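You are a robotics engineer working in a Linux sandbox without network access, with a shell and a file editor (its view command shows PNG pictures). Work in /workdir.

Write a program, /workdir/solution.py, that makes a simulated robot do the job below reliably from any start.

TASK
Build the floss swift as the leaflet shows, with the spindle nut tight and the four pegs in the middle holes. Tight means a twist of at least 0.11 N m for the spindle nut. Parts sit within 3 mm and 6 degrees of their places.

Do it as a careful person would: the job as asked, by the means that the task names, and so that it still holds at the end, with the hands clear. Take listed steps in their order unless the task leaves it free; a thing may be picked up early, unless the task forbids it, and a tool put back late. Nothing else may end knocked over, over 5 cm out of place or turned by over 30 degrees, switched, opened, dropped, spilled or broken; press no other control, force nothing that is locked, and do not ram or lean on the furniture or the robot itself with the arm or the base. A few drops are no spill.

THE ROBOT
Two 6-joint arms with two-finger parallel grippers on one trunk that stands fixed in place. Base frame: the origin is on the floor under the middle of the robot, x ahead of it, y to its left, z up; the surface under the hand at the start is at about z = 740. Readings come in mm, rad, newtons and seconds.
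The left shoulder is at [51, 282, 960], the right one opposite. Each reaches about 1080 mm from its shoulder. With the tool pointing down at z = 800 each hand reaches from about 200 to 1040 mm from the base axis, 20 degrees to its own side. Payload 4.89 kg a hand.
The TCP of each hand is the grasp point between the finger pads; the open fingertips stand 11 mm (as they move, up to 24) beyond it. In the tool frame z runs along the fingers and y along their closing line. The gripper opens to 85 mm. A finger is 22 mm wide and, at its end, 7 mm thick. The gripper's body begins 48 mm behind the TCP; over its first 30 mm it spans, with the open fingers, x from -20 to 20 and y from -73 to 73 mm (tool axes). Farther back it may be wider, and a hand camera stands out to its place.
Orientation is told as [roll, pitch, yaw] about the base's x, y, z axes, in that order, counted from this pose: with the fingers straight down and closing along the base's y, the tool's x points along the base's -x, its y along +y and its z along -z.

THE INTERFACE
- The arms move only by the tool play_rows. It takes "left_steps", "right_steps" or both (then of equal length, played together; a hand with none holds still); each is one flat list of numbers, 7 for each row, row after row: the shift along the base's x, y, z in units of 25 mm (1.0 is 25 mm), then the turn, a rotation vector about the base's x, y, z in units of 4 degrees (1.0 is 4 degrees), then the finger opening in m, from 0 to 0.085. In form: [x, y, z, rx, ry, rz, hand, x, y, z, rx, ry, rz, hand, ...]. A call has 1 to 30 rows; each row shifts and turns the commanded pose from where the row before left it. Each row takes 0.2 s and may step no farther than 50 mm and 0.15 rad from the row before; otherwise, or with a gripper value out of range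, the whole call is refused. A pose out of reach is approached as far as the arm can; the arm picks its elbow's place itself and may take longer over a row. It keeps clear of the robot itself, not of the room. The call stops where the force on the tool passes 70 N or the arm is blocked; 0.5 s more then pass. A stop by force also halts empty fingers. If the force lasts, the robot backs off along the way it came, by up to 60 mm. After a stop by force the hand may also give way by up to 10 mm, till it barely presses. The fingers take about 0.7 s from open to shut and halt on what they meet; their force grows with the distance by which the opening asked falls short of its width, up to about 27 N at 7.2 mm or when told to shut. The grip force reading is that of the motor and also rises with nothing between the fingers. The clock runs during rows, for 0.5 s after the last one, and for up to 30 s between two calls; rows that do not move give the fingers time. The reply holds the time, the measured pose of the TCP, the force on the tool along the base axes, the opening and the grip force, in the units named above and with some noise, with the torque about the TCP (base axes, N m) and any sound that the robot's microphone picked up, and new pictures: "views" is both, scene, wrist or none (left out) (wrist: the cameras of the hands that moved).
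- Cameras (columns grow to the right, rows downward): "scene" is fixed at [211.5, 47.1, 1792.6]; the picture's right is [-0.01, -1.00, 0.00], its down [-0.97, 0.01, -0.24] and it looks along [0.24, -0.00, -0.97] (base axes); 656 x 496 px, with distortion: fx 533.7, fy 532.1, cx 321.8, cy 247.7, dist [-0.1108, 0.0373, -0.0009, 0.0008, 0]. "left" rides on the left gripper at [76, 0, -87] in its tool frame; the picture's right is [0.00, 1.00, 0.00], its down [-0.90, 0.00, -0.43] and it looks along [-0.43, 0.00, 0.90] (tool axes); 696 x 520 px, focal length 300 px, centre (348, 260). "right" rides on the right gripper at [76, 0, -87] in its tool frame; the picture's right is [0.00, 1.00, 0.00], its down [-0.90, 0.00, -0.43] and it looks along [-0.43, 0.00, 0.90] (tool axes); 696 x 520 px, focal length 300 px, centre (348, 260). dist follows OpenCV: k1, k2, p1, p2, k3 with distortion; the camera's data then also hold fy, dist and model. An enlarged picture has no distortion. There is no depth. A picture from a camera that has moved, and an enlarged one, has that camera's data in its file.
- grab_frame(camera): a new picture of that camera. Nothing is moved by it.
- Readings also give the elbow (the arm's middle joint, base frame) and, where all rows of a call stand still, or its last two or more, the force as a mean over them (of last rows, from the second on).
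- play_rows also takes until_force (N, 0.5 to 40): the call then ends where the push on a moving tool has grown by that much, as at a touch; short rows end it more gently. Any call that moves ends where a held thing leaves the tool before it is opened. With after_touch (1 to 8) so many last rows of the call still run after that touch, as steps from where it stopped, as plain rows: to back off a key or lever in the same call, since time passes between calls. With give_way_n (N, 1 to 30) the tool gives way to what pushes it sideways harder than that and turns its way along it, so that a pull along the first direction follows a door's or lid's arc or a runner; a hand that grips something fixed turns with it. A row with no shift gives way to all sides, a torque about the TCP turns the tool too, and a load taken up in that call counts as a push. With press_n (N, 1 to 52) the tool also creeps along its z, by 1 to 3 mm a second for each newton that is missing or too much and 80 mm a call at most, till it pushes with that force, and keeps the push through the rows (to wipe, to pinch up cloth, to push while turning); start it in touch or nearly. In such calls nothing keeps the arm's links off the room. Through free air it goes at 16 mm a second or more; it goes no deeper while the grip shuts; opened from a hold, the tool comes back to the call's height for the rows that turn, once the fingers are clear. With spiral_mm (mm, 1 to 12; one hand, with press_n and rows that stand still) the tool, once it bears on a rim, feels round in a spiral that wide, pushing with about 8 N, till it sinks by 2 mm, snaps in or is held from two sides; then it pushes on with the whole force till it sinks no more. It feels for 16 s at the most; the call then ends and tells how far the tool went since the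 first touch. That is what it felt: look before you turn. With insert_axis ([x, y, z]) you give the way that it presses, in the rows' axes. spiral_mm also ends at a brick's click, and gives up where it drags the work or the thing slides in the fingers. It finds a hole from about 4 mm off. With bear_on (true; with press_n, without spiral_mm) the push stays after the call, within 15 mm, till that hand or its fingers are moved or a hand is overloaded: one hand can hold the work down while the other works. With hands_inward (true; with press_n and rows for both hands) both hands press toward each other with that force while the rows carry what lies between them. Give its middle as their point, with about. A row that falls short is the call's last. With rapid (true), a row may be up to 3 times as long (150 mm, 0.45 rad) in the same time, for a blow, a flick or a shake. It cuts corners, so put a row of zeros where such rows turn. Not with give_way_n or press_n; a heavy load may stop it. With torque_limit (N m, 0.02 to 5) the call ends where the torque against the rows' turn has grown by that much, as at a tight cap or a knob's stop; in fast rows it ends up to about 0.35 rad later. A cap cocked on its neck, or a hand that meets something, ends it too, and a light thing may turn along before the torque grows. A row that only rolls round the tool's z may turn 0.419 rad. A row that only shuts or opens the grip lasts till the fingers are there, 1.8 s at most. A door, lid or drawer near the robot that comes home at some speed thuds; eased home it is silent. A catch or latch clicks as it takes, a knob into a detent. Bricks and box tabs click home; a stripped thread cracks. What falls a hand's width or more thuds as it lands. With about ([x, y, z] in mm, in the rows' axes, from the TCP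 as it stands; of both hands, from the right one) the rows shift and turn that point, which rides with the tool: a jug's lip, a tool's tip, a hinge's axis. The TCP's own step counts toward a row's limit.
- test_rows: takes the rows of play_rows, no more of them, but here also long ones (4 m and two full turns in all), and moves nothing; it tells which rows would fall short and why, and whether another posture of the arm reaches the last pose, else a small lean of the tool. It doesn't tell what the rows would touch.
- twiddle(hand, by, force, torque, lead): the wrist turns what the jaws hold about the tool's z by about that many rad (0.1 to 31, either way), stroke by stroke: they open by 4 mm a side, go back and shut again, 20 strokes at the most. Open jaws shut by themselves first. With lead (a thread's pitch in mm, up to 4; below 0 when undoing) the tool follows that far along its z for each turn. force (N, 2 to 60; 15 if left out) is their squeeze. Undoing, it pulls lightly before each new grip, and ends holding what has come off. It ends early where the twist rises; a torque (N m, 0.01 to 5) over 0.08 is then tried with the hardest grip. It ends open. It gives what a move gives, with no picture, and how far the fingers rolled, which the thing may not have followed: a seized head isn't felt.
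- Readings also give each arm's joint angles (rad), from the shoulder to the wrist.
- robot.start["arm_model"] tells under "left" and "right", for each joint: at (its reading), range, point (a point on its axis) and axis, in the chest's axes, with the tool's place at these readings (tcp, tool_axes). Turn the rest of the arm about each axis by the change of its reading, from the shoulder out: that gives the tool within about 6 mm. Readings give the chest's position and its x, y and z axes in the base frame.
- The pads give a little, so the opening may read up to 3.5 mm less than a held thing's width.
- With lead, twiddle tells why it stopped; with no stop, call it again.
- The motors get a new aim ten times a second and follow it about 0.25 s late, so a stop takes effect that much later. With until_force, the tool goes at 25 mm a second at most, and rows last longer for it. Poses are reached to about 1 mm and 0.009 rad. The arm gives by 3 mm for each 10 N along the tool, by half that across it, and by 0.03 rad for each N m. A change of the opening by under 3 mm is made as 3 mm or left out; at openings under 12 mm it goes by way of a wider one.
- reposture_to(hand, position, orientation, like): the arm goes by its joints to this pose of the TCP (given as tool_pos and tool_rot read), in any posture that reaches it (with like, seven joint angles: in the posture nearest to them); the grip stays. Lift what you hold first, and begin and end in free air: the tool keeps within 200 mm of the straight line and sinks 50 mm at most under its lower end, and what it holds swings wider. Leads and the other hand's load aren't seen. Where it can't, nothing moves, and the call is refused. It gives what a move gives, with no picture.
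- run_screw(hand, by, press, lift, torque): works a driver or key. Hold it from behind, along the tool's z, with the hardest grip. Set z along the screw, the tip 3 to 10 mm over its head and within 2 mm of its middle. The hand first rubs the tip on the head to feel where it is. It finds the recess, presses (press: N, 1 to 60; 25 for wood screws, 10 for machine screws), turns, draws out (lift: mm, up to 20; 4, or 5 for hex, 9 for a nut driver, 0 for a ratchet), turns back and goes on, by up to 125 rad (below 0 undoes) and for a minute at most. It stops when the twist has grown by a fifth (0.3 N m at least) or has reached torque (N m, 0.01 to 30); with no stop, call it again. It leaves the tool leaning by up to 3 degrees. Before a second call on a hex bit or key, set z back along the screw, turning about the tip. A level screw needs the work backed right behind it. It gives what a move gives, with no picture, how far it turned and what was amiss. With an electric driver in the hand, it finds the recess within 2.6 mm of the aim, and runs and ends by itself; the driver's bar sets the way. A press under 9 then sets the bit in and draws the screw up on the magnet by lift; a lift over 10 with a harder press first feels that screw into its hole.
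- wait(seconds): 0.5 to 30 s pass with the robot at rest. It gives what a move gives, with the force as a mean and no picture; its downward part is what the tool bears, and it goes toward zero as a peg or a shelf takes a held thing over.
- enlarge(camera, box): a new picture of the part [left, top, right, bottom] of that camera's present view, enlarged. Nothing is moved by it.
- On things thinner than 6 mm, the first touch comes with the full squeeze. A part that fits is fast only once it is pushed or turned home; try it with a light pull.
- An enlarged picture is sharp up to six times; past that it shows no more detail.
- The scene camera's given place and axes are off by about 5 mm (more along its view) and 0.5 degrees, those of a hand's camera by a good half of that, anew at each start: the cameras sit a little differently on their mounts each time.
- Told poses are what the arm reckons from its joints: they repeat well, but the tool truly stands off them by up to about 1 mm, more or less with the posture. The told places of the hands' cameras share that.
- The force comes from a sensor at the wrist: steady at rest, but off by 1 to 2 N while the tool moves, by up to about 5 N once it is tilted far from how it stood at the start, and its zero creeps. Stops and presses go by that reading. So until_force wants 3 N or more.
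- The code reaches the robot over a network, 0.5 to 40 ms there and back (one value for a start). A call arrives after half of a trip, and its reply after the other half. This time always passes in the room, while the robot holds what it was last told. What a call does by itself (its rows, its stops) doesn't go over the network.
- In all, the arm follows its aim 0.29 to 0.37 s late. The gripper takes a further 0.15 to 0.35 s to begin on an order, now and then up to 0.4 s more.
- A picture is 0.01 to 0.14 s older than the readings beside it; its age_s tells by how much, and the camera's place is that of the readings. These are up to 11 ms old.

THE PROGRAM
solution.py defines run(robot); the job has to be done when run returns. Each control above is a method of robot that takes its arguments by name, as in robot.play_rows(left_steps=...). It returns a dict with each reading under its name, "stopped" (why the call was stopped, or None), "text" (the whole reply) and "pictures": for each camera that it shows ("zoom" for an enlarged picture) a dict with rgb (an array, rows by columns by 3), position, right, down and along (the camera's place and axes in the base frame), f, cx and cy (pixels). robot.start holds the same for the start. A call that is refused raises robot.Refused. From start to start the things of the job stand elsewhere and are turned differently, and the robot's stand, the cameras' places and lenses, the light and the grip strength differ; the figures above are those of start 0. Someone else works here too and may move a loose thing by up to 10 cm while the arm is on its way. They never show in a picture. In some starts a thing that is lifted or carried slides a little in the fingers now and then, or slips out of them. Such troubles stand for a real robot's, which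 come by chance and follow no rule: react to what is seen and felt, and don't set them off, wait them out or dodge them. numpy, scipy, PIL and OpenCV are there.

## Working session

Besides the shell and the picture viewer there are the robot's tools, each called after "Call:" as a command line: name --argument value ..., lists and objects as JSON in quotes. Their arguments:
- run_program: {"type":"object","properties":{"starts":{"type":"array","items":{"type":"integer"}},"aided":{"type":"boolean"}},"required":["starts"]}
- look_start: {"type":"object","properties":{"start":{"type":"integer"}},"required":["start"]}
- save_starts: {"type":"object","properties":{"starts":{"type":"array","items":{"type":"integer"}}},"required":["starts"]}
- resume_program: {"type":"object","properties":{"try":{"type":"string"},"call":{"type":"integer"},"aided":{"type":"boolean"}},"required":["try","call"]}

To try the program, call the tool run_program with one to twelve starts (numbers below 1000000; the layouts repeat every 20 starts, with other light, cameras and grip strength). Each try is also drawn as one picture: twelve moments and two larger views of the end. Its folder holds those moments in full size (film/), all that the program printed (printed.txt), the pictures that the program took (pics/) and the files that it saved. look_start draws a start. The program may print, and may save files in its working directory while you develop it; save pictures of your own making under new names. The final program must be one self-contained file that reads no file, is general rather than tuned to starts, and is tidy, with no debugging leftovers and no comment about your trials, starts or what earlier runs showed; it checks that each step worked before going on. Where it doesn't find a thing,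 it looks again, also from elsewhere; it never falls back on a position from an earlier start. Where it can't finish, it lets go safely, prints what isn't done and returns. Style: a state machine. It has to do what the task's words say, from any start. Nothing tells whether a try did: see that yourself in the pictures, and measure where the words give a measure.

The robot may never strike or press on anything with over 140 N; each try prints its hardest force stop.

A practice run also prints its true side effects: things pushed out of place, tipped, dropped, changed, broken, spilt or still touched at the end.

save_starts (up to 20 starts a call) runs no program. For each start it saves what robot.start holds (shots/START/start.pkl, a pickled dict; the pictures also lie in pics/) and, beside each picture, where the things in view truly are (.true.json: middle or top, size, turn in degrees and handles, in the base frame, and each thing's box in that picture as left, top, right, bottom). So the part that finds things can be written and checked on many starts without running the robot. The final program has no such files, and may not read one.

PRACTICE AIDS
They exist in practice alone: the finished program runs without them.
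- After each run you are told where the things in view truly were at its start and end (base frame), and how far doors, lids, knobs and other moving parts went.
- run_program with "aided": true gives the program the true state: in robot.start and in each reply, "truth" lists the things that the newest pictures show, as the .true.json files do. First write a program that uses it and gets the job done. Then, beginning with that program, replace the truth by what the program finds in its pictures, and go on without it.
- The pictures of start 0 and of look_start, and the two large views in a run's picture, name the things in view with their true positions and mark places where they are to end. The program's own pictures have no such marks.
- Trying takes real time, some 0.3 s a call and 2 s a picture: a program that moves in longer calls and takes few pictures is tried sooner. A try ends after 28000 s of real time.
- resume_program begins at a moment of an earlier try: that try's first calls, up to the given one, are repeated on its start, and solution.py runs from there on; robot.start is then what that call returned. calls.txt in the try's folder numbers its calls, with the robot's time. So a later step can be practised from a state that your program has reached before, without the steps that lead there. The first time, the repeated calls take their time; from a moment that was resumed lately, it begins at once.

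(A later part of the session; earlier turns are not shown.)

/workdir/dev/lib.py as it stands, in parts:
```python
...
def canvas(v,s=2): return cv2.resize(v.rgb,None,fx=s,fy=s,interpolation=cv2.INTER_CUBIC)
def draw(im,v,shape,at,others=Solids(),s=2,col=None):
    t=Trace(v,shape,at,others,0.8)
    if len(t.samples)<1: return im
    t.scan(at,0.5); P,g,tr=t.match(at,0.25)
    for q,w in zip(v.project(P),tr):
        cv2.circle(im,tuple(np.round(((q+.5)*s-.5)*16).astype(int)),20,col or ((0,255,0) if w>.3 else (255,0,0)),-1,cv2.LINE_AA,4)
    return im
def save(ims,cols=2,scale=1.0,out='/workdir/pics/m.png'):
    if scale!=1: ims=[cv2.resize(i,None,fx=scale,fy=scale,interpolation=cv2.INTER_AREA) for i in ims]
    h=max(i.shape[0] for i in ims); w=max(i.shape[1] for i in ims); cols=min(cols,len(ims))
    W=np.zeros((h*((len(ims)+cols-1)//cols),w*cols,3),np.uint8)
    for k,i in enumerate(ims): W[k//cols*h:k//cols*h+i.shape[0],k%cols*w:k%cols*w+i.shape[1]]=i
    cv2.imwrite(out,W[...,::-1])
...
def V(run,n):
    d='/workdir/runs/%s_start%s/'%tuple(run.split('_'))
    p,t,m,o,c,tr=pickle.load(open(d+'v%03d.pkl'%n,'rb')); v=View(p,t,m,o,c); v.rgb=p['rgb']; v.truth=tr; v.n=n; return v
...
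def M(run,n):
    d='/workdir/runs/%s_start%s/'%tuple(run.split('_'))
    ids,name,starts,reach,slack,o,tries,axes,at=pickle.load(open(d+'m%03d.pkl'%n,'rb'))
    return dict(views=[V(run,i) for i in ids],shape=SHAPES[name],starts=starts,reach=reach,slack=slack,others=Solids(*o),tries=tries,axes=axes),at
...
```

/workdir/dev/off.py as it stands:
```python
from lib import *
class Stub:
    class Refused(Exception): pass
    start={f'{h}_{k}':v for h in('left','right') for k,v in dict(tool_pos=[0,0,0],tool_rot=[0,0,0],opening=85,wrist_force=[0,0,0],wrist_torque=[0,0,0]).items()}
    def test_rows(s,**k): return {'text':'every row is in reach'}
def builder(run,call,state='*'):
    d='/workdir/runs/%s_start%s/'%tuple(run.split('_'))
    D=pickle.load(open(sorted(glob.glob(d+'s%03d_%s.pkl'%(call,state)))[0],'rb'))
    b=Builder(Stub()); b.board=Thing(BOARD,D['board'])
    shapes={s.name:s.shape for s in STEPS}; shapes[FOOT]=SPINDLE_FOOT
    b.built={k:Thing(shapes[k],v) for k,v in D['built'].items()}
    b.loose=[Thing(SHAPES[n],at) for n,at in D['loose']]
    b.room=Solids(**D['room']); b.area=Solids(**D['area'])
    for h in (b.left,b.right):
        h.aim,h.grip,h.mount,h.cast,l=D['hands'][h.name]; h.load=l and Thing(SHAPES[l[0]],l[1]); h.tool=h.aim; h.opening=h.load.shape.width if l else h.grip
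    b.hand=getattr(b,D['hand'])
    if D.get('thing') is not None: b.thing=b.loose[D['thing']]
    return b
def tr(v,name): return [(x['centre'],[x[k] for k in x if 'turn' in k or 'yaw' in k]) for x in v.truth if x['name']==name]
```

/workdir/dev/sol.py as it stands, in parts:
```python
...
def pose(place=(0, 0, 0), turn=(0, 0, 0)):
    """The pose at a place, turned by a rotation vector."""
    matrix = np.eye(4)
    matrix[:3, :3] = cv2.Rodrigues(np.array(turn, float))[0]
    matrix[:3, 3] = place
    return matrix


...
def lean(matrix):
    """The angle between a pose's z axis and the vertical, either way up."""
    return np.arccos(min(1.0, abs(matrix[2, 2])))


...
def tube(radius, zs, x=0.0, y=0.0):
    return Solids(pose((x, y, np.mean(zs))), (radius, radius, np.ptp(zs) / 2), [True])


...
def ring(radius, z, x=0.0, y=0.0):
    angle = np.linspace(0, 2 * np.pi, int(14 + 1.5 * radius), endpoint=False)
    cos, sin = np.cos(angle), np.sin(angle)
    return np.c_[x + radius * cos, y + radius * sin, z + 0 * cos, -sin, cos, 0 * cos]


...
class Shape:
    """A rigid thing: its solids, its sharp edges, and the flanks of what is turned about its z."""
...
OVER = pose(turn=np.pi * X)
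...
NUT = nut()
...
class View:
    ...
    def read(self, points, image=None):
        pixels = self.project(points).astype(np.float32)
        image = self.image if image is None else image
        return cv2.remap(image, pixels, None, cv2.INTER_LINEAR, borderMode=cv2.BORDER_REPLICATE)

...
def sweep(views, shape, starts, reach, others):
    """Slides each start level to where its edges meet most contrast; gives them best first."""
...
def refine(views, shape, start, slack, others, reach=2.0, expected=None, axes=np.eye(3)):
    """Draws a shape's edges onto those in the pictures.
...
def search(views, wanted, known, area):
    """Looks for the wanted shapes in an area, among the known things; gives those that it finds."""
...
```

Call:
run_program --starts '[210,211,212,213,214,215,216,217]' --aided true

```text
start 210: the program ran to its end; ended at 809 s after 648 calls; force stops 0; side effects: none; picture: runs/040_start210/film.png
truly, at the start (base frame, mm): cross foot middle [495.0, 195.0, 758.0], turned 0.0 degrees; wooden hub middle [392.0, -345.0, 764.0], turned 55.0 degrees; nylon washer middle [490.0, -275.0, 760.0], turned -90.0 degrees; nylon washer middle [570.0, -275.0, 760.0], turned -90.0 degrees; swift arm middle [503.0, 265.0, 757.0], turned 0.0 degrees; swift arm middle [503.0, 330.0, 757.0], turned 0.0 degrees; swift peg middle [405.0, -195.0, 790.0], turned -90.0 degrees; swift peg middle [465.0, -195.0, 790.0], turned -90.0 degrees; swift peg middle [525.0, -195.0, 790.0], turned -90.0 degrees; swift peg middle [585.0, -195.0, 790.0], turned -90.0 degrees; spindle nut middle [444.0, -278.0, 756.0], turned -139.0 degrees; swift leaflet middle [816.0, -55.0, 873.0], turned -94.0 degrees; spindle foot middle [500.0, 0.0,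 791.0], turned -90.0 degrees; floss swift board middle [495.0, 0.0, 752.0], turned -90.0 degrees; folded teal t-shirt middle [540.0, -724.0, 771.0], turned -89.0 degrees
truly, at the end (base frame, mm): cross foot middle [500.0, -2.0, 758.0], turned 0.0 degrees; wooden hub middle [500.0, -2.0, 782.0], turned 25.0 degrees; nylon washer middle [500.0, -2.0, 820.0], turned -87.0 degrees; swift arm middle [500.0, -2.0, 810.0], turned 90.0 degrees; swift arm middle [500.0, -2.0, 810.0], turned 0.0 degrees; swift peg middle [402.0, -2.0, 843.0], turned 0.0 degrees; swift peg middle [500.0, -100.0, 843.0], turned -83.0 degrees; swift peg middle [598.0, -2.0, 843.0], turned -176.0 degrees; swift peg middle [500.0, 96.0, 843.0], turned 4.0 degrees; spindle nut middle [500.0, -2.0, 831.0], turned -134.0 degrees; folded teal t-shirt middle [540.0, -724.0, 771.0], turned -89.0 degrees; folded teal t-shirt middle [550.0, -720.0, 750.0], turned -91.0 degrees
cross foot: test drop 6/17
lower washer: the fingers did not shut on the part
upper washer: test drop 4/21
second peg: test drop 7/17
third peg: test drop 8/27
third peg: the peg sat badly in the fingers and was put down
third peg: the peg had to be moved to make room for the fingers
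fourth peg: test drop 5/22
fourth peg: the peg sat badly in the fingers and was put down
The floss swift is built.

start 211: the program ran to its end; ended at 662 s after 528 calls; force stops 0; side effects: none; picture: runs/040_start211/film.png
truly, at the start (base frame, mm): cross foot middle [545.0, 195.0, 758.0], turned 0.0 degrees; wooden hub middle [558.0, -395.0, 755.0], turned -147.0 degrees; nylon washer middle [540.0, -275.0, 760.0], turned -90.0 degrees; nylon washer middle [620.0, -275.0, 760.0], turned -90.0 degrees; swift arm middle [558.0, 395.0, 748.0], turned -177.0 degrees; swift arm middle [553.0, 330.0, 757.0], turned 0.0 degrees; swift peg middle [455.0, -195.0, 790.0], turned -90.0 degrees; swift peg middle [515.0, -195.0, 790.0], turned -90.0 degrees; swift peg middle [575.0, -195.0, 790.0], turned -90.0 degrees; swift peg middle [635.0, -195.0, 790.0], turned -90.0 degrees; spindle nut middle [425.0, -368.0, 756.0], turned 78.0 degrees; spindle foot middle [550.0, 0.0, 791.0], turned -90.0 degrees; floss swift board middle [545.0, 0.0, 752.0], turned -90.0 degrees; swift leaflet middle [825.0, 15.0, 873.0], turned -90.0 degrees
truly, at the end (base frame, mm): cross foot middle [552.0, 1.0, 758.0], turned -9.0 degrees; wooden hub middle [552.0, 1.0, 782.0], turned -156.0 degrees; nylon washer middle [552.0, 0.0, 820.0], turned -96.0 degrees; swift arm middle [552.0, 1.0, 810.0], turned -97.0 degrees; swift arm middle [552.0, 1.0, 810.0], turned -6.0 degrees; swift peg middle [540.0, -97.0, 843.0], turned -97.0 degrees; swift peg middle [454.0, 11.0, 843.0], turned -6.0 degrees; swift peg middle [564.0, 98.0, 843.0], turned -97.0 degrees; swift peg middle [649.0, -10.0, 843.0], turned -6.0 degrees; spindle nut middle [552.0, 1.0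, 831.0], turned 57.0 degrees; folded teal t-shirt middle [590.0, -724.0, 771.0], turned -89.0 degrees; folded teal t-shirt middle [600.0, -720.0, 750.0], turned -91.0 degrees
lower arm: test drop 16/26
upper arm: test drop 16/25
spindle nut: test drop 17/28
second peg: test drop 6/17
The floss swift is built.

start 212: the program ran to its end; ended at 555 s after 404 calls; force stops 0; side effects: none; picture: runs/040_start212/film.png
truly, at the start (base frame, mm): cross foot middle [445.0, 345.0, 758.0], turned 0.0 degrees; wooden hub middle [624.0, -117.0, 755.0], turned 128.0 degrees; nylon washer middle [440.0, -125.0, 760.0], turned -90.0 degrees; nylon washer middle [520.0, -125.0, 760.0], turned -90.0 degrees; swift arm middle [453.0, 415.0, 757.0], turned 0.0 degrees; swift arm middle [453.0, 480.0, 757.0], turned 0.0 degrees; swift peg middle [355.0, -45.0, 790.0], turned -90.0 degrees; swift peg middle [415.0, -45.0, 790.0], turned -90.0 degrees; swift peg middle [475.0, -45.0, 790.0], turned -90.0 degrees; swift peg middle [535.0, -45.0, 790.0], turned -90.0 degrees; spindle nut middle [347.0, -161.0, 756.0], turned 90.0 degrees; spindle foot middle [450.0, 150.0, 791.0], turned -90.0 degrees; floss swift board middle [445.0, 150.0, 752.0], turned -90.0 degrees; swift leaflet middle [783.0, 123.0, 873.0], turned -85.0 degrees
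truly, at the end (base frame, mm): cross foot middle [451.0, 150.0, 758.0], turned 0.0 degrees; wooden hub middle [451.0, 151.0, 782.0], turned 126.0 degrees; nylon washer middle [451.0, 151.0, 820.0], turned -91.0 degrees; swift arm middle [451.0, 150.0, 810.0], turned 90.0 degrees; swift arm middle [451.0, 150.0, 810.0], turned 0.0 degrees; swift peg middle [355.0, -45.0, 790.0], turned -90.0 degrees; swift peg middle [415.0, -45.0, 790.0], turned -90.0 degrees; swift peg middle [475.0, -45.0, 790.0], turned -90.0 degrees; swift peg middle [535.0, -45.0, 790.0], turned -90.0 degrees; spindle nut middle [451.0, 150.0, 831.0], turned -160.0 degrees; folded teal t-shirt middle [490.0, -575.0, 771.0], turned -89.0 degrees; folded teal t-shirt middle [500.0, -571.0, 750.0], turned -91.0 degrees
upper arm: test drop 7/25
spindle nut: test drop 9/25
spindle nut: the spindle nut sat badly in the fingers and was put down
spindle nut: the spindle nut sat badly in the fingers and was put down
spindle nut: the spindle nut sat badly in the fingers and was put down
spindle nut: the spindle nut sat badly in the fingers and was put down
spindle nut: the spindle nut sat badly in the fingers and was put down
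spindle nut: the spindle nut sat badly in the fingers and was put down
spindle nut: the nut is no longer on the spindle
Not done: spindle nut, first peg, second peg, third peg, fourth peg

start 213: the program ran to its end; ended at 2808 s after 2420 calls; force stops 0; side effects: none; picture: runs/040_start213/film.png
truly, at the start (base frame, mm): cross foot middle [395.0, 245.0, 758.0], turned 0.0 degrees; wooden hub middle [497.0, -338.0, 760.0], turned 136.0 degrees; nylon washer middle [390.0, -225.0, 760.0], turned -90.0 degrees; nylon washer middle [470.0, -225.0, 760.0], turned -90.0 degrees; swift arm middle [403.0, 315.0, 757.0], turned 0.0 degrees; swift arm middle [403.0, 380.0, 757.0], turned 0.0 degrees; swift peg middle [305.0, -145.0, 790.0], turned -90.0 degrees; swift peg middle [365.0, -145.0, 790.0], turned -90.0 degrees; swift peg middle [425.0, -145.0, 790.0], turned -90.0 degrees; swift peg middle [485.0, -145.0, 790.0], turned -90.0 degrees; spindle nut middle [339.0, -254.0, 756.0], turned -142.0 degrees; swift leaflet middle [698.0, 155.0, 873.0], turned -97.0 degrees; teal t-shirt middle [815.0, -506.0, 768.0], its own corners (two of the hem, then the upper outer ends) [[752.0, -488.0, 742.0], [781.0, -575.0, 742.0], [811.0, -602.0, 741.0], [771.0, -423.0, 741.0]], the middle of its top edge [915.0, -527.0, 742.0], 20% lying open; spindle foot middle [400.0, 50.0, 791.0], turned -90.0 degrees; floss swift board middle [395.0, 50.0, 752.0], turned -90.0 degrees
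truly, at the end (base frame, mm): cross foot middle [398.0, 54.0, 758.0], turned -4.0 degrees; wooden hub middle [398.0, 54.0, 782.0], turned -141.0 degrees; nylon washer middle [398.0, 54.0, 820.0], turned -133.0 degrees; swift arm middle [398.0, 54.0, 810.0], turned 86.0 degrees; swift arm middle [398.0, 54.0, 810.0], turned -5.0 degrees; swift peg middle [305.0, -143.0, 790.0], turned -90.0 degrees; swift peg middle [365.0, -143.0, 790.0], turned -88.0 degrees; swift peg middle [425.0, -143.0, 790.0], turned -90.0 degrees; swift peg middle [485.0, -143.0, 790.0], turned -90.0 degrees; spindle nut middle [398.0, 55.0, 831.0], turned -65.0 degrees; folded teal t-shirt middle [440.0, -675.0, 771.0], turned -89.0 degrees; folded teal t-shirt middle [450.0, -670.0, 750.0], turned -91.0 degrees
upper arm: test drop 7/25
upper washer: test drop 17/21
upper washer: the washer had to be moved to make room for the fingers
spindle nut: test drop 13/24
spindle nut: the nut is no longer on the spindle
spindle nut: the nut does not come tight
spindle nut: the nut does not come tight
spindle nut: the nut does not come tight
spindle nut: the nut does not come tight
spindle nut: the nut does not come tight
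spindle nut: the nut does not come tight
Not done: spindle nut, first peg, second peg, third peg, fourth peg

start 214: the program ran to its end; ended at 770 s after 603 calls; force stops 0; side effects: none; picture: runs/040_start214/film.png
truly, at the start (base frame, mm): cross foot middle [595.0, 295.0, 758.0], turned 0.0 degrees; wooden hub middle [456.0, -244.0, 764.0], turned -4.0 degrees; nylon washer middle [590.0, -175.0, 760.0], turned -90.0 degrees; nylon washer middle [670.0, -175.0, 760.0], turned -90.0 degrees; swift arm middle [603.0, 515.0, 748.0], turned 5.0 degrees; swift arm middle [603.0, 430.0, 757.0], turned 0.0 degrees; swift peg middle [505.0, -95.0, 790.0], turned -90.0 degrees; swift peg middle [565.0, -95.0, 790.0], turned -90.0 degrees; swift peg middle [625.0, -95.0, 790.0], turned -90.0 degrees; swift peg middle [685.0, -95.0, 790.0], turned -90.0 degrees; spindle nut middle [524.0, -167.0, 756.0], turned 18.0 degrees; spindle foot middle [600.0, 100.0, 791.0], turned -90.0 degrees; floss swift board middle [595.0, 100.0, 752.0], turned -90.0 degrees; swift leaflet middle [926.0, 78.0, 873.0], turned -75.0 degrees
truly, at the end (base frame, mm): cross foot middle [601.0, 100.0, 758.0], turned -2.0 degrees; wooden hub middle [601.0, 100.0, 782.0], turned -7.0 degrees; nylon washer middle [601.0, 100.0, 820.0], turned -92.0 degrees; swift arm middle [601.0, 100.0, 810.0], turned 88.0 degrees; swift arm middle [601.0, 100.0, 810.0], turned -3.0 degrees; swift peg middle [605.0, 198.0, 843.0], turned -104.0 degrees; swift peg middle [503.0, 104.0, 843.0], turned -2.0 degrees; swift peg middle [699.0, 95.0, 843.0], turned -2.0 degrees; swift peg middle [596.0, 2.0, 843.0], turned 6.0 degrees; spindle nut middle [601.0, 100.0, 831.0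], turned 115.0 degrees; folded teal t-shirt middle [640.0, -625.0, 771.0], turned -89.0 degrees; folded teal t-shirt middle [650.0, -621.0, 750.0], turned -91.0 degrees
cross foot: test drop 11/17
spindle nut: test drop 13/22
first peg: test drop 18/18
second peg: test drop 10/17
third peg: the peg sat badly in the fingers and was put down
fourth peg: the peg sat badly in the fingers and was put down
The floss swift is built.

start 215: the program ran to its end; ended at 647 s after 523 calls; force stops 0; side effects: none; picture: runs/040_start215/film.png
truly, at the start (base frame, mm): cross foot middle [395.0, 345.0, 758.0], turned 0.0 degrees; wooden hub middle [511.0, -187.0, 764.0], turned 67.0 degrees; nylon washer middle [390.0, -125.0, 760.0], turned -90.0 degrees; nylon washer middle [470.0, -125.0, 760.0], turned -90.0 degrees; swift arm middle [403.0, 415.0, 757.0], turned 0.0 degrees; swift arm middle [403.0, 480.0, 757.0], turned 0.0 degrees; swift peg middle [305.0, -45.0, 790.0], turned -90.0 degrees; swift peg middle [365.0, -45.0, 790.0], turned -90.0 degrees; swift peg middle [425.0, -45.0, 790.0], turned -90.0 degrees; swift peg middle [485.0, -45.0, 790.0], turned -90.0 degrees; spindle nut middle [310.0, -215.0, 756.0], turned -159.0 degrees; swift leaflet middle [708.0, 234.0, 873.0], turned -100.0 degrees; spindle foot middle [400.0, 150.0, 791.0], turned -90.0 degrees; floss swift board middle [395.0, 150.0, 752.0], turned -90.0 degrees
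truly, at the end (base frame, mm): cross foot middle [401.0, 150.0, 758.0], turned -3.0 degrees; wooden hub middle [400.0, 150.0, 782.0], turned 4.0 degrees; nylon washer middle [400.0, 150.0, 820.0], turned -92.0 degrees; swift arm middle [400.0, 150.0, 810.0], turned -92.0 degrees; swift arm middle [400.0, 150.0, 810.0], turned -2.0 degrees; swift peg middle [302.0, 154.0, 843.0], turned -2.0 degrees; swift peg middle [404.0, 248.0, 843.0], turned -93.0 degrees; swift peg middle [397.0, 52.0, 843.0], turned -92.0 degrees; swift peg middle [498.0, 147.0, 843.0], turned 0.0 degrees; spindle nut middle [401.0, 150.0, 831.0], turned -164.0 degrees; folded teal t-shirt middle [440.0, -575.0, 771.0], turned -89.0 degrees; folded teal t-shirt middle [450.0, -571.0, 750.0], turned -91.0 degrees
hub: test drop 15/26
upper arm: test drop 5/25
upper washer: test drop 6/21
spindle nut: test drop 4/28
The floss swift is built.

start 216: the program ran to its end; ended at 319 s after 219 calls; force stops 0; side effects: none; picture: runs/040_start216/film.png
truly, at the start (base frame, mm): cross foot middle [595.0, 245.0, 758.0], turned 0.0 degrees; wooden hub middle [455.0, -279.0, 764.0], turned -157.0 degrees; nylon washer middle [590.0, -225.0, 760.0], turned -90.0 degrees; nylon washer middle [670.0, -225.0, 760.0], turned -90.0 degrees; swift arm middle [603.0, 315.0, 757.0], turned 0.0 degrees; swift arm middle [603.0, 380.0, 757.0], turned 0.0 degrees; swift peg middle [505.0, -145.0, 790.0], turned -90.0 degrees; swift peg middle [565.0, -145.0, 790.0], turned -90.0 degrees; swift peg middle [625.0, -145.0, 790.0], turned -90.0 degrees; swift peg middle [685.0, -145.0, 790.0], turned -90.0 degrees; spindle nut middle [523.0, -349.0, 747.0], turned -90.0 degrees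; spindle foot middle [600.0, 50.0, 791.0], turned -90.0 degrees; floss swift board middle [595.0, 50.0, 752.0], turned -90.0 degrees; swift leaflet middle [939.0, 47.0, 873.0], turned -82.0 degrees
truly, at the end (base frame, mm): cross foot middle [600.0, 51.0, 758.0], turned 0.0 degrees; wooden hub middle [600.0, 50.0, 782.0], turned -157.0 degrees; nylon washer middle [600.0, 51.0, 799.0], turned -86.0 degrees; nylon washer middle [670.0, -225.0, 760.0], turned -90.0 degrees; swift arm middle [604.0, 171.0, 775.0], turned 49.0 degrees; swift arm middle [530.0, 258.0, 774.0], turned -90.0 degrees; swift peg middle [505.0, -145.0, 790.0], turned -90.0 degrees; swift peg middle [565.0, -145.0, 790.0], turned -90.0 degrees; swift peg middle [625.0, -145.0, 790.0], turned -90.0 degrees; swift peg middle [685.0, -145.0, 790.0], turned -90.0 degrees; spindle nut middle [523.0, -349.0, 747.0], turned -90.0 degrees; folded teal t-shirt middle [640.0, -675.0, 771.0], turned -89.0 degrees; folded teal t-shirt middle [650.0, -671.0, 750.0], turned -91.0 degrees
lower arm: test drop 14/19
lower arm: the arm sat badly in the fingers and was put down
lower arm: the arm is not where it was expected
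lower arm: the arm is not where it was expected
lower arm: the arm sat badly in the fingers and was put down
lower arm: the arm is not where it was expected
lower arm: the arm sat badly in the fingers and was put down
lower arm: the arm is not where it was expected
Not done: lower arm, upper arm, upper washer, spindle nut, first peg, second peg, third peg, fourth peg

start 217: the program ran to its end; ended at 2771 s after 2405 calls; force stops 0; side effects: none; picture: runs/040_start217/film.png
truly, at the start (base frame, mm): cross foot middle [695.0, 245.0, 758.0], turned 0.0 degrees; wooden hub middle [845.0, -256.0, 764.0], turned 88.0 degrees; nylon washer middle [690.0, -225.0, 760.0], turned -90.0 degrees; nylon washer middle [770.0, -225.0, 760.0], turned -90.0 degrees; swift arm middle [703.0, 315.0, 757.0], turned 0.0 degrees; swift arm middle [703.0, 380.0, 757.0], turned 0.0 degrees; swift peg middle [605.0, -145.0, 790.0], turned -90.0 degrees; swift peg middle [665.0, -145.0, 790.0], turned -90.0 degrees; swift peg middle [725.0, -145.0, 790.0], turned -90.0 degrees; swift peg middle [785.0, -145.0, 790.0], turned -90.0 degrees; spindle nut middle [576.0, -344.0, 747.0], turned -20.0 degrees; spindle foot middle [700.0, 50.0, 791.0], turned -90.0 degrees; floss swift board middle [695.0, 50.0, 752.0], turned -90.0 degrees; folded teal t-shirt middle [740.0, -674.0, 771.0], turned -89.0 degrees; swift leaflet middle [981.0, 135.0, 873.0], turned -92.0 degrees; folded teal t-shirt middle [750.0, -670.0, 750.0], turned -91.0 degrees
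truly, at the end (base frame, mm): cross foot middle [701.0, 53.0, 758.0], turned -3.0 degrees; wooden hub middle [701.0, 53.0, 782.0], turned 82.0 degrees; nylon washer middle [701.0, 53.0, 820.0], turned -92.0 degrees; swift arm middle [701.0, 53.0, 810.0], turned 88.0 degrees; swift arm middle [701.0, 53.0, 810.0], turned -2.0 degrees; swift peg middle [605.0, -143.0, 790.0], turned -90.0 degrees; swift peg middle [665.0, -143.0, 790.0], turned -90.0 degrees; swift peg middle [725.0, -143.0, 790.0], turned -90.0 degrees; swift peg middle [785.0, -143.0, 790.0], turned -90.0 degrees; spindle nut middle [701.0, 54.0, 831.0], turned 77.0 degrees; folded teal t-shirt middle [740.0, -674.0, 771.0], turned -89.0 degrees; folded teal t-shirt middle [750.0, -670.0, 750.0], turned -91.0 degrees
lower washer: test drop 4/22
upper arm: test drop 4/25
upper washer: test drop 11/21
spindle nut: test drop 14/30
spindle nut: the nut is no longer on the spindle
spindle nut: the nut does not come tight
spindle nut: the nut does not come tight
spindle nut: the nut does not come tight
spindle nut: the nut does not come tight
spindle nut: the nut does not come tight
spindle nut: the nut does not come tight
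Not done: spindle nut, first peg, second peg, third peg, fourth peg
```

```bash
cd /workdir; for s in 213 217 212; do n=$(grep -n 'TESTDROP spindle' runs/040_start$s/log.txt | cut -d: -f1); echo == $s; tail -n +$n runs/040_start$s/log.txt | grep -v '^ *e \|^   c\|arm v\|feet v' | sed 's/  */ /g' | cut -c1-150 | head -$([ $s = 212 ] && echo 34 || echo 32); done
```

```text
== 213
TESTDROP spindle nut 13 24 [373 -119 847]
SETBACK test drop 13/24
RECOVER (spindle nut) c252 t345 wall 465
SURVEY (spindle nut) c255 t349 wall 468
 search v [258, 259] 5 1.0s spindle n[313 -254 756]15 peg[306 -145 793]0 peg[366 -145 790]0 peg[427 -145 790]1 peg[488 -144 790]2
CHOOSE (spindle nut) c259 t353 wall 474
APPROACH (spindle nut) c260 t356 wall 477
 m50 spindle nut v [262] merit 0.54 seen 48 [313.0 -254.1 751.0] tilt [-1.1 -1.9] up yaw -1.0 d [-0.2 -0.3 -4.7] err [1.0 -0.1 -5.0] 0.14s
 choice ('cost 1.9 room 5.0', '[312.9 -254.0 773.4]', 'yaw -29 pitch 0 open 47') 0.28s
 m51 spindle nut v [262, 266] merit 0.61 seen 113 [312.6 -253.8 752.0] tilt [-0.4 0.0] up yaw -0.9 d [-0.4 0.2 0.9] err [0.6 0.2 -4.0] 0.27s
 choice ('cost 1.8 room 5.0', '[312.6 -253.8 774.3]', 'yaw -29 pitch 0 open 47') 0.25s
PICK (spindle nut) c267 t361 wall 483
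ALIGN (spindle nut) c271 t369 wall 492
 choice ('cost 0.3 room 5.0', '[400.2 50.0 859.3]', 'yaw -14 pitch 0 open 38') 0.02s
 m52 spindle nut v [274] merit 0.52 seen 47 [415.7 46.4 851.3] tilt [-0.0 -0.4] up yaw 14.6 d [0.7 -0.2 -0.5] err [0.7 -0.6 -4.7] 0.07s
 choice ('cost 0.1 room 5.0', '[400.4 50.2 859.5]', 'yaw -14 pitch 0 open 38') 0.02s
THREAD (spindle nut) c278 t378 wall 508
START_NUT (spindle nut) c279 t379 wall 510
SCREW (spindle nut) c282 t385 wall 523
SETBACK the nut is no longer on the spindle
RECOVER (spindle nut) c286 t392 wall 532
SURVEY (spindle nut) c289 t396 wall 540
 search v [292, 293] 4 0.8s peg[306 -145 794]0 peg[366 -145 791]0 peg[486 -145 791]1 peg[426 -145 791]0
CHOOSE (spindle nut) c293 t404 wall 548
APPROACH (spindle nut) c294 t407 wall 551
 m57 spindle nut v [296] merit 0.57 seen 56 [400.4 50.1 827.8] tilt [0.3 0.7] up yaw 90.0 d [-0.4 -0.1 -8.8] err [0.4 0.1 -3.2] 0.48s
SCREW (spindle nut) c296 t410 wall 554
TIGHTEN (spindle nut) c296 t410 wall 554
SETBACK the nut does not come tight
RECOVER (spindle nut) c641 t794 wall 1834
SURVEY (spindle nut) c644 t798 wall 1842
 search v [647, 648] 4 0.7s peg[306 -144 792]0 peg[368 -144 790]2 peg[489 -143 789]3 peg[428 -143 790]3
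== 217
TESTDROP spindle nut 14 30 [628 -194 846]
SETBACK test drop 14/30
RECOVER (spindle nut) c229 t319 wall 413
SURVEY (spindle nut) c232 t322 wall 416
 search v [235, 236] 5 0.9s peg[605 -143 791]0 peg[666 -143 789]0 peg[788 -143 788]2 peg[729 -143 789]4
 search v [239, 240] 1 0.4s spindle n[649 -238 755]11
CHOOSE (spindle nut) c240 t331 wall 427
APPROACH (spindle nut) c241 t334 wall 429
 m47 spindle nut v [243] merit 0.57 seen 56 [650.0 -237.3 750.9] tilt [-0.9 -0.3] up yaw 0.2 d [0.9 0.2 -4.4] err [0.0 0.7 -5.1] 0.30s
 choice ('cost 1.5 room 5.0', '[650.0 -237.3 773.3]', 'yaw 0 pitch 0 open 47') 0.25s
 m48 spindle nut v [243, 246] merit 0.58 seen 113 [650.0 -237.4 751.8] tilt [-1.9 -1.6] up yaw 0.1 d [0.0 -0.1 0.8] err [0.0 0.6 -4.2] 0.52s
 choice ('cost 1.6 room 5.0', '[650.0 -237.3 774.1]', 'yaw 0 pitch 0 open 47') 0.24s
PICK (spindle nut) c247 t338 wall 435
ALIGN (spindle nut) c251 t346 wall 445
 choice ('cost -0.0 room 5.0', '[699.8 50.3 859.4]', 'yaw 0 pitch 1 open 38') 0.02s
 m49 spindle nut v [254] merit 0.59 seen 54 [716.4 51.0 850.2] tilt [1.4 0.8] up yaw -0.4 d [1.0 0.0 -1.3] err [0.4 1.0 -5.8] 0.07s
 choice ('cost 0.0 room 5.0', '[698.6 50.5 859.5]', 'yaw 0 pitch 0 open 38') 0.01s
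THREAD (spindle nut) c263 t360 wall 465
START_NUT (spindle nut) c264 t362 wall 467
SCREW (spindle nut) c267 t368 wall 486
SETBACK the nut is no longer on the spindle
RECOVER (spindle nut) c271 t375 wall 495
SURVEY (spindle nut) c274 t378 wall 503
 search v [277, 278] 4 0.8s peg[666 -144 789]0 peg[606 -144 791]0 peg[790 -143 786]2 peg[729 -143 789]4
CHOOSE (spindle nut) c278 t386 wall 511
APPROACH (spindle nut) c279 t390 wall 513
 m54 spindle nut v [281] merit 0.56 seen 56 [699.6 51.5 827.4] tilt [0.2 1.1] up yaw 89.9 d [-0.4 0.6 -8.6] err [-0.4 0.5 -3.6] 0.37s
SCREW (spindle nut) c281 t392 wall 516
TIGHTEN (spindle nut) c281 t392 wall 516
SETBACK the nut does not come tight
RECOVER (spindle nut) c626 t773 wall 2053
SURVEY (spindle nut) c629 t777 wall 2061
== 212
TESTDROP spindle nut 9 25 [373 -95 845]
SETBACK test drop 9/25
RECOVER (spindle nut) c194 t252 wall 350
SURVEY (spindle nut) c197 t256 wall 353
 search v [200, 201] 5 0.9s peg[418 -45 790]0 peg[539 -46 789]1 peg[357 -46 788]1 peg[478 -46 790]1
 search v [204, 205] 1 0.3s spindle n[407 -107 756]3
CHOOSE (spindle nut) c205 t264 wall 363
APPROACH (spindle nut) c206 t267 wall 364
 m40 spindle nut v [208] merit 0.55 seen 56 [406.7 -106.3 752.7] tilt [-0.5 0.9] up yaw 0.0 d [-0.3 0.7 -2.9] err [0.7 -0.3 -3.3] 0.26s
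 choice ('cost 0.4 room 5.0', '[406.7 -106.3 773.1]', 'yaw -45 pitch 0 open 47') 0.14s
 m41 spindle nut v [208, 212] merit 0.58 seen 113 [407.0 -106.4 752.1] tilt [-0.1 -1.1] up yaw -0.0 d [0.3 -0.1 -0.7] err [1.0 -0.4 -3.9] 0.39s
 choice ('cost 0.5 room 5.0', '[407.0 -106.4 772.4]', 'yaw -45 pitch 0 open 47') 0.15s
PICK (spindle nut) c214 t272 wall 371
ALIGN (spindle nut) c218 t280 wall 383
 choice ('cost 0.4 room 5.0', '[452.8 150.6 856.6]', 'yaw -14 pitch 0 open 38') 0.02s
 m42 spindle nut v [221] merit 0.50 seen 52 [468.6 147.2 850.1] tilt [-0.0 0.1] up yaw 29.9 d [-0.0 0.1 -0.7] err [1.6 0.2 -4.9] 0.07s
 m43 spindle nut v [221] merit 0.39 seen 52 [471.5 147.0 846.3] tilt [-0.0 -3.1] up yaw 29.9 d [0.5 0.5 -4.8] err [4.5 0.0 -8.7] 0.09s
SET_DOWN (spindle nut) c222 t286 wall 390
 choice ('cost 0.0 room 5.0', '[507.2 -180.4 776.3]', 'yaw 90 pitch 0 open 38') 0.08s
SETBACK the spindle nut sat badly in the fingers and was put down
RECOVER (spindle nut) c227 t298 wall 404
SURVEY (spindle nut) c228 t299 wall 405
 search v [231, 232] 5 1.0s spindle n[509 -181 755]18 peg[356 -45 788]1 peg[539 -46 789]1 peg[418 -45 790]0 peg[478 -46 789]1
CHOOSE (spindle nut) c232 t304 wall 411
APPROACH (spindle nut) c233 t308 wall 414
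 m46 spindle nut v [235] merit 0.53 seen 56 [508.2 -179.6 752.2] tilt [-1.0 -0.0] up yaw -0.2 d [-1.3 1.3 -3.0] err [1.2 -0.6 -3.8] 0.22s
 choice ('cost 0.0 room 5.0', '[508.2 -179.6 772.5]', 'yaw 0 pitch 0 open 47') 0.10s
 m47 spindle nut v [235, 238] merit 0.57 seen 113 [508.3 -179.8 751.9] tilt [-1.3 -0.1] up yaw -0.0 d [0.1 -0.3 -0.3] err [1.3 -0.8 -4.1] 0.40s
 choice ('cost 0.0 room 5.0', '[508.3 -179.8 772.3]', 'yaw 0 pitch 0 open 47') 0.10s
PICK (spindle nut) c239 t312 wall 419
ALIGN (spindle nut) c243 t320 wall 432
 choice ('cost 0.0 room 5.0', '[452.3 149.9 856.8]', 'yaw 0 pitch 0 open 38') 0.02s
 m48 spindle nut v [246] merit 0.50 seen 48 [468.3 151.4 848.7] tilt [0.2 -1.0] up yaw -0.2 d [0.7 -0.0 -0.9] err [1.3 0.4 -5.3] 0.08s
 m49 spindle nut v [246] merit 0.41 seen 54 [466.7 151.3 851.4] tilt [-0.3 -25.1] up yaw -0.6 d [-3.5 -0.1 1.6] err [-0.3 0.3 -2.6] 0.08s
```

```bash
cd /workdir/dev; cat > t.py <<'E'
from off import *
ims=[]
for run,n in (('040_213',50),('040_213',51),('040_217',47),('040_217',48),('040_212',40),('040_212',41)):
    k,at=M(run,n); tr=np.array([x['centre'] for x in k['views'][-1].truth if x['name']=='spindle nut'][0])
    f=refine(k['views'],NUT,pose(np.r_[at[:2,3],tr[2]])@OVER,k['slack'],k['others'],2.0)
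    ranked,g=sweep(k['views'],NUT,k['starts'],k['reach'],k['others'])
    print(run,n,'over merit %.2f'%f.merit,f.at[:3,3]-tr,'rank of over',[i for i,r in enumerate(ranked) if r[2,2]<-.9],len(ranked))
    if n in (50,48,41): ims.append(draw(canvas(k['views'][-1],1),k['views'][-1],NUT,f.at,k['others'],1)[60:460,150:550])
for run,n in (('040_213',52),('040_213',57),('040_217',54)):
    k,at=M(run,n); ims.append(canvas(k['views'][0],1)[60:460,150:550])
save(ims,3)
E
python t.py
```

```text
040_213 50 over merit 0.55 [ 2.29 -1.99 -9.46] rank of over [21] 45
040_213 51 over merit 0.64 [0.15 0.53 0.07] rank of over [17] 45
040_217 47 over merit 0.54 [  1.59  -1.23 -10.34] rank of over [35, 36, 37] 125
040_217 48 over merit 0.60 [-0.33  0.7  -0.27] rank of over [44, 49, 50] 125
040_212 40 over merit 0.55 [ 2.51 -2.57 -9.75] rank of over [43, 45] 85
040_212 41 over merit 0.63 [ 0.51 -0.06  0.14] rank of over [27, 29] 85
```

View /workdir/pics/m.png

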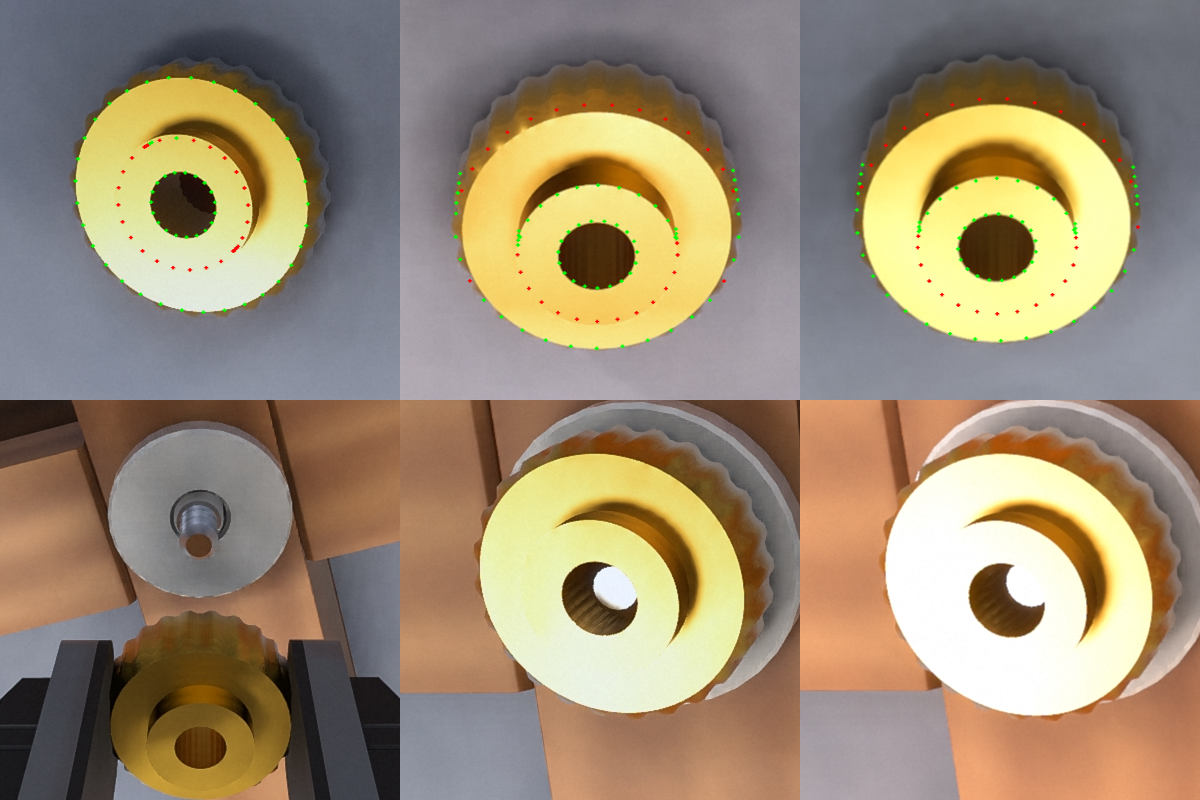

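```bash
cd /workdir/dev; cat > t.py <<'E'
from off import *
def nut2(face=12.05,bore=3.3,col=7,zc=-7,base=None):
    head, collar = ((12.8, -3), (12.8, 6)), ((col, -7), (col, -3))
    solids = tube(12.7, (-2.3, 6.2)) + tube(12.05, (-3, 7)) + tube(col, (-7, -3))
    edges = [ring(12.05, 7), ring(4.42, 7), ring(face, -3), ring(col, zc), ring(bore, zc)]+([ring(base,-3)] if base else [])
    return Shape('spindle nut', 'brass', solids, edges, [head, collar], 25.4)
cases=[M(r,n) for r,n in (('040_213',51),('040_217',48),('040_212',41),('040_212',47))]
for kw in [{},dict(face=11.8),dict(face=12.3),dict(bore=3.1),dict(bore=3.5),dict(col=6.8),dict(col=7.2),dict(base=7.1),dict(base=7.6)]:
    s=nut2(**kw); out=[]
    for k,at in cases:
        tr=np.array([x['centre'] for x in k['views'][-1].truth if x['name']=='spindle nut'][0])
        f=refine(k['views'],s,pose(np.r_[at[:2,3],tr[2]])@OVER,k['slack'],k['others'],2.0)
        out.append('%.2f z%.1f t%.1f'%(f.merit,f.at[2,3]-tr[2],np.degrees(lean(f.at))))
    print(kw,*out,sep=' | ')
E
python t.py; cat x_turn.py | head -40; grep -h 'spindle nut v' ../runs/039*/log.txt | grep -o 'merit 0...' | sort | uniq -c | tr '\n' ' '
```

```text
{} | 0.74 z0.1 t0.4 | 0.74 z-0.0 t0.3 | 0.74 z0.1 t0.7 | 0.71 z-0.4 t0.8
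{'face': 11.8} | 0.71 z0.2 t1.3 | 0.71 z0.1 t1.0 | 0.70 z0.0 t2.0 | 0.66 z-0.3 t2.0
{'face': 12.3} | 0.73 z-0.0 t0.9 | 0.69 z-0.1 t1.2 | 0.73 z-0.1 t0.9 | 0.69 z-0.5 t1.0
{'bore': 3.1} | 0.72 z0.1 t0.6 | 0.71 z-0.0 t0.7 | 0.73 z0.2 t0.9 | 0.68 z-0.4 t1.0
{'bore': 3.5} | 0.75 z0.0 t0.4 | 0.72 z-0.0 t0.4 | 0.74 z0.1 t0.6 | 0.71 z-0.4 t0.6
{'col': 6.8} | 0.72 z0.2 t0.6 | 0.71 z0.0 t0.8 | 0.72 z0.2 t0.8 | 0.67 z-0.5 t1.0
{'col': 7.2} | 0.73 z0.1 t0.6 | 0.73 z0.0 t0.9 | 0.72 z0.1 t0.2 | 0.69 z-0.3 t0.4
{'base': 7.1} | 0.75 z0.1 t0.4 | 0.73 z-0.0 t0.3 | 0.74 z0.1 t0.7 | 0.72 z-0.4 t0.8
{'base': 7.6} | 0.68 z0.1 t0.4 | 0.67 z-0.0 t0.2 | 0.68 z0.1 t0.6 | 0.65 z-0.4 t0.9
_tw = Hand.twist
def _tw2(self):
    r = _tw(self); _log('        twist', r, self.force); return r
Hand.twist = _tw2
def _go(b):
    _log([b.hand.twist() for _ in range(10)])
    st = b.start_nut
    while st != b.survey: st = st()
      1 merit 0.61       1 merit 0.64       3 merit 0.65       4 merit 0.66       2 merit 0.67       3 merit 0.68       3 merit 0.69       7 merit 0.70       3 merit 0.71       2 merit 0.72       1 merit 0.73       2 merit 0.74       1 merit 0.78       2 merit 0.79       3 merit 0.80       2 merit 0.82 
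```

```bash
cd /workdir; n=$(grep -n 'TESTDROP lower arm' runs/040_start216/log.txt | cut -d: -f1); tail -n +$n runs/040_start216/log.txt | grep -v '^ *e \|^   c\|feet v\|RECOVER\|CHOOSE' | sed 's/  */ /g' | cut -c1-160 | head -24; cd dev; cat > t.py <<'E'
from off import *
import re
ns=sorted(int(f[-7:-4]) for f in glob.glob('/workdir/runs/040_start216/v*.pkl'))
t=open('/workdir/runs/040_start216/log.txt').read(); c=int(re.search(r'TESTDROP lower.*?RECOVER \S+ \S+ c(\d+)',t,re.S).group(1))
ns=[n for n in ns if n>c]; print(ns)
save([canvas(V('040_216',n),1) for n in (ns[0],ns[2],ns[4],ns[-2])],2,0.85)
E
python t.py
```

```text
TESTDROP lower arm 14 19 [613 125 849]
SETBACK test drop 14/19
SURVEY (lower arm) c116 t154 wall 206
 search v [119, 120] 8 3.3s arm[602 380 757]179 washer[673 -226 756]14 spindle n[523 -350 746]1 peg[505 -145 792]0 peg[566 -145 791]0 peg[689 -145 787]2 peg[630
APPROACH (lower arm) c121 t164 wall 219
 m20 arm v [123] merit 0.90 seen 142 [603.2 380.3 756.8] tilt [-0.0 0.3] dn yaw -0.0 d [1.4 0.2 0.3] err [0.2 0.3 -0.2] 0.06s
 choice ('cost 0.0 room 5.0', '[639.2 380.3 774.6]', 'yaw 0 pitch 0 open 52') 0.02s
 m21 arm v [123, 126] merit 0.95 seen 288 [603.1 380.2 756.9] tilt [0.1 0.4] dn yaw 0.0 d [-0.1 -0.1 0.2] err [0.1 0.2 -0.1] 0.12s
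 choice ('cost 0.0 room 5.0', '[639.2 380.2 774.7]', 'yaw 0 pitch 0 open 52') 0.02s
PICK (lower arm) c127 t168 wall 223
ALIGN (lower arm) c131 t175 wall 234
 choice None 0.00s
 choice None 0.00s
 choice None 0.00s
SET_DOWN (lower arm) c131 t175 wall 234
 choice ('cost 0.0 room 5.0', '[492.1 295.9 776.4]', 'yaw 90 pitch 0 open 42') 0.20s
SETBACK the arm sat badly in the fingers and was put down
SURVEY (lower arm) c137 t187 wall 248
 search v [140, 141] 8 3.2s arm[491 260 757]179 arm[599 173 775]0 washer[673 -226 756]13 spindle n[524 -350 748]27 peg[505 -145 792]0 peg[565 -145 791]0 peg[687
APPROACH (lower arm) c142 t197 wall 260
 m23 arm v [144] merit 0.36 seen 207 [601.6 176.0 763.9] tilt [4.5 5.1] up yaw 46.6 d [2.2 3.3 -11.3] err [-0.4 4.0 -9.1] 0.07s
 search v [145] 1 0.3s
SETBACK the arm is not where it was expected
SURVEY (lower arm) c147 t203 wall 266
[119, 120, 123, 126, 140, 141, 144, 145, 150, 151, 154, 155, 160, 161, 164, 167, 181, 182, 185, 186, 191, 192, 195, 198, 212, 213, 216]
```

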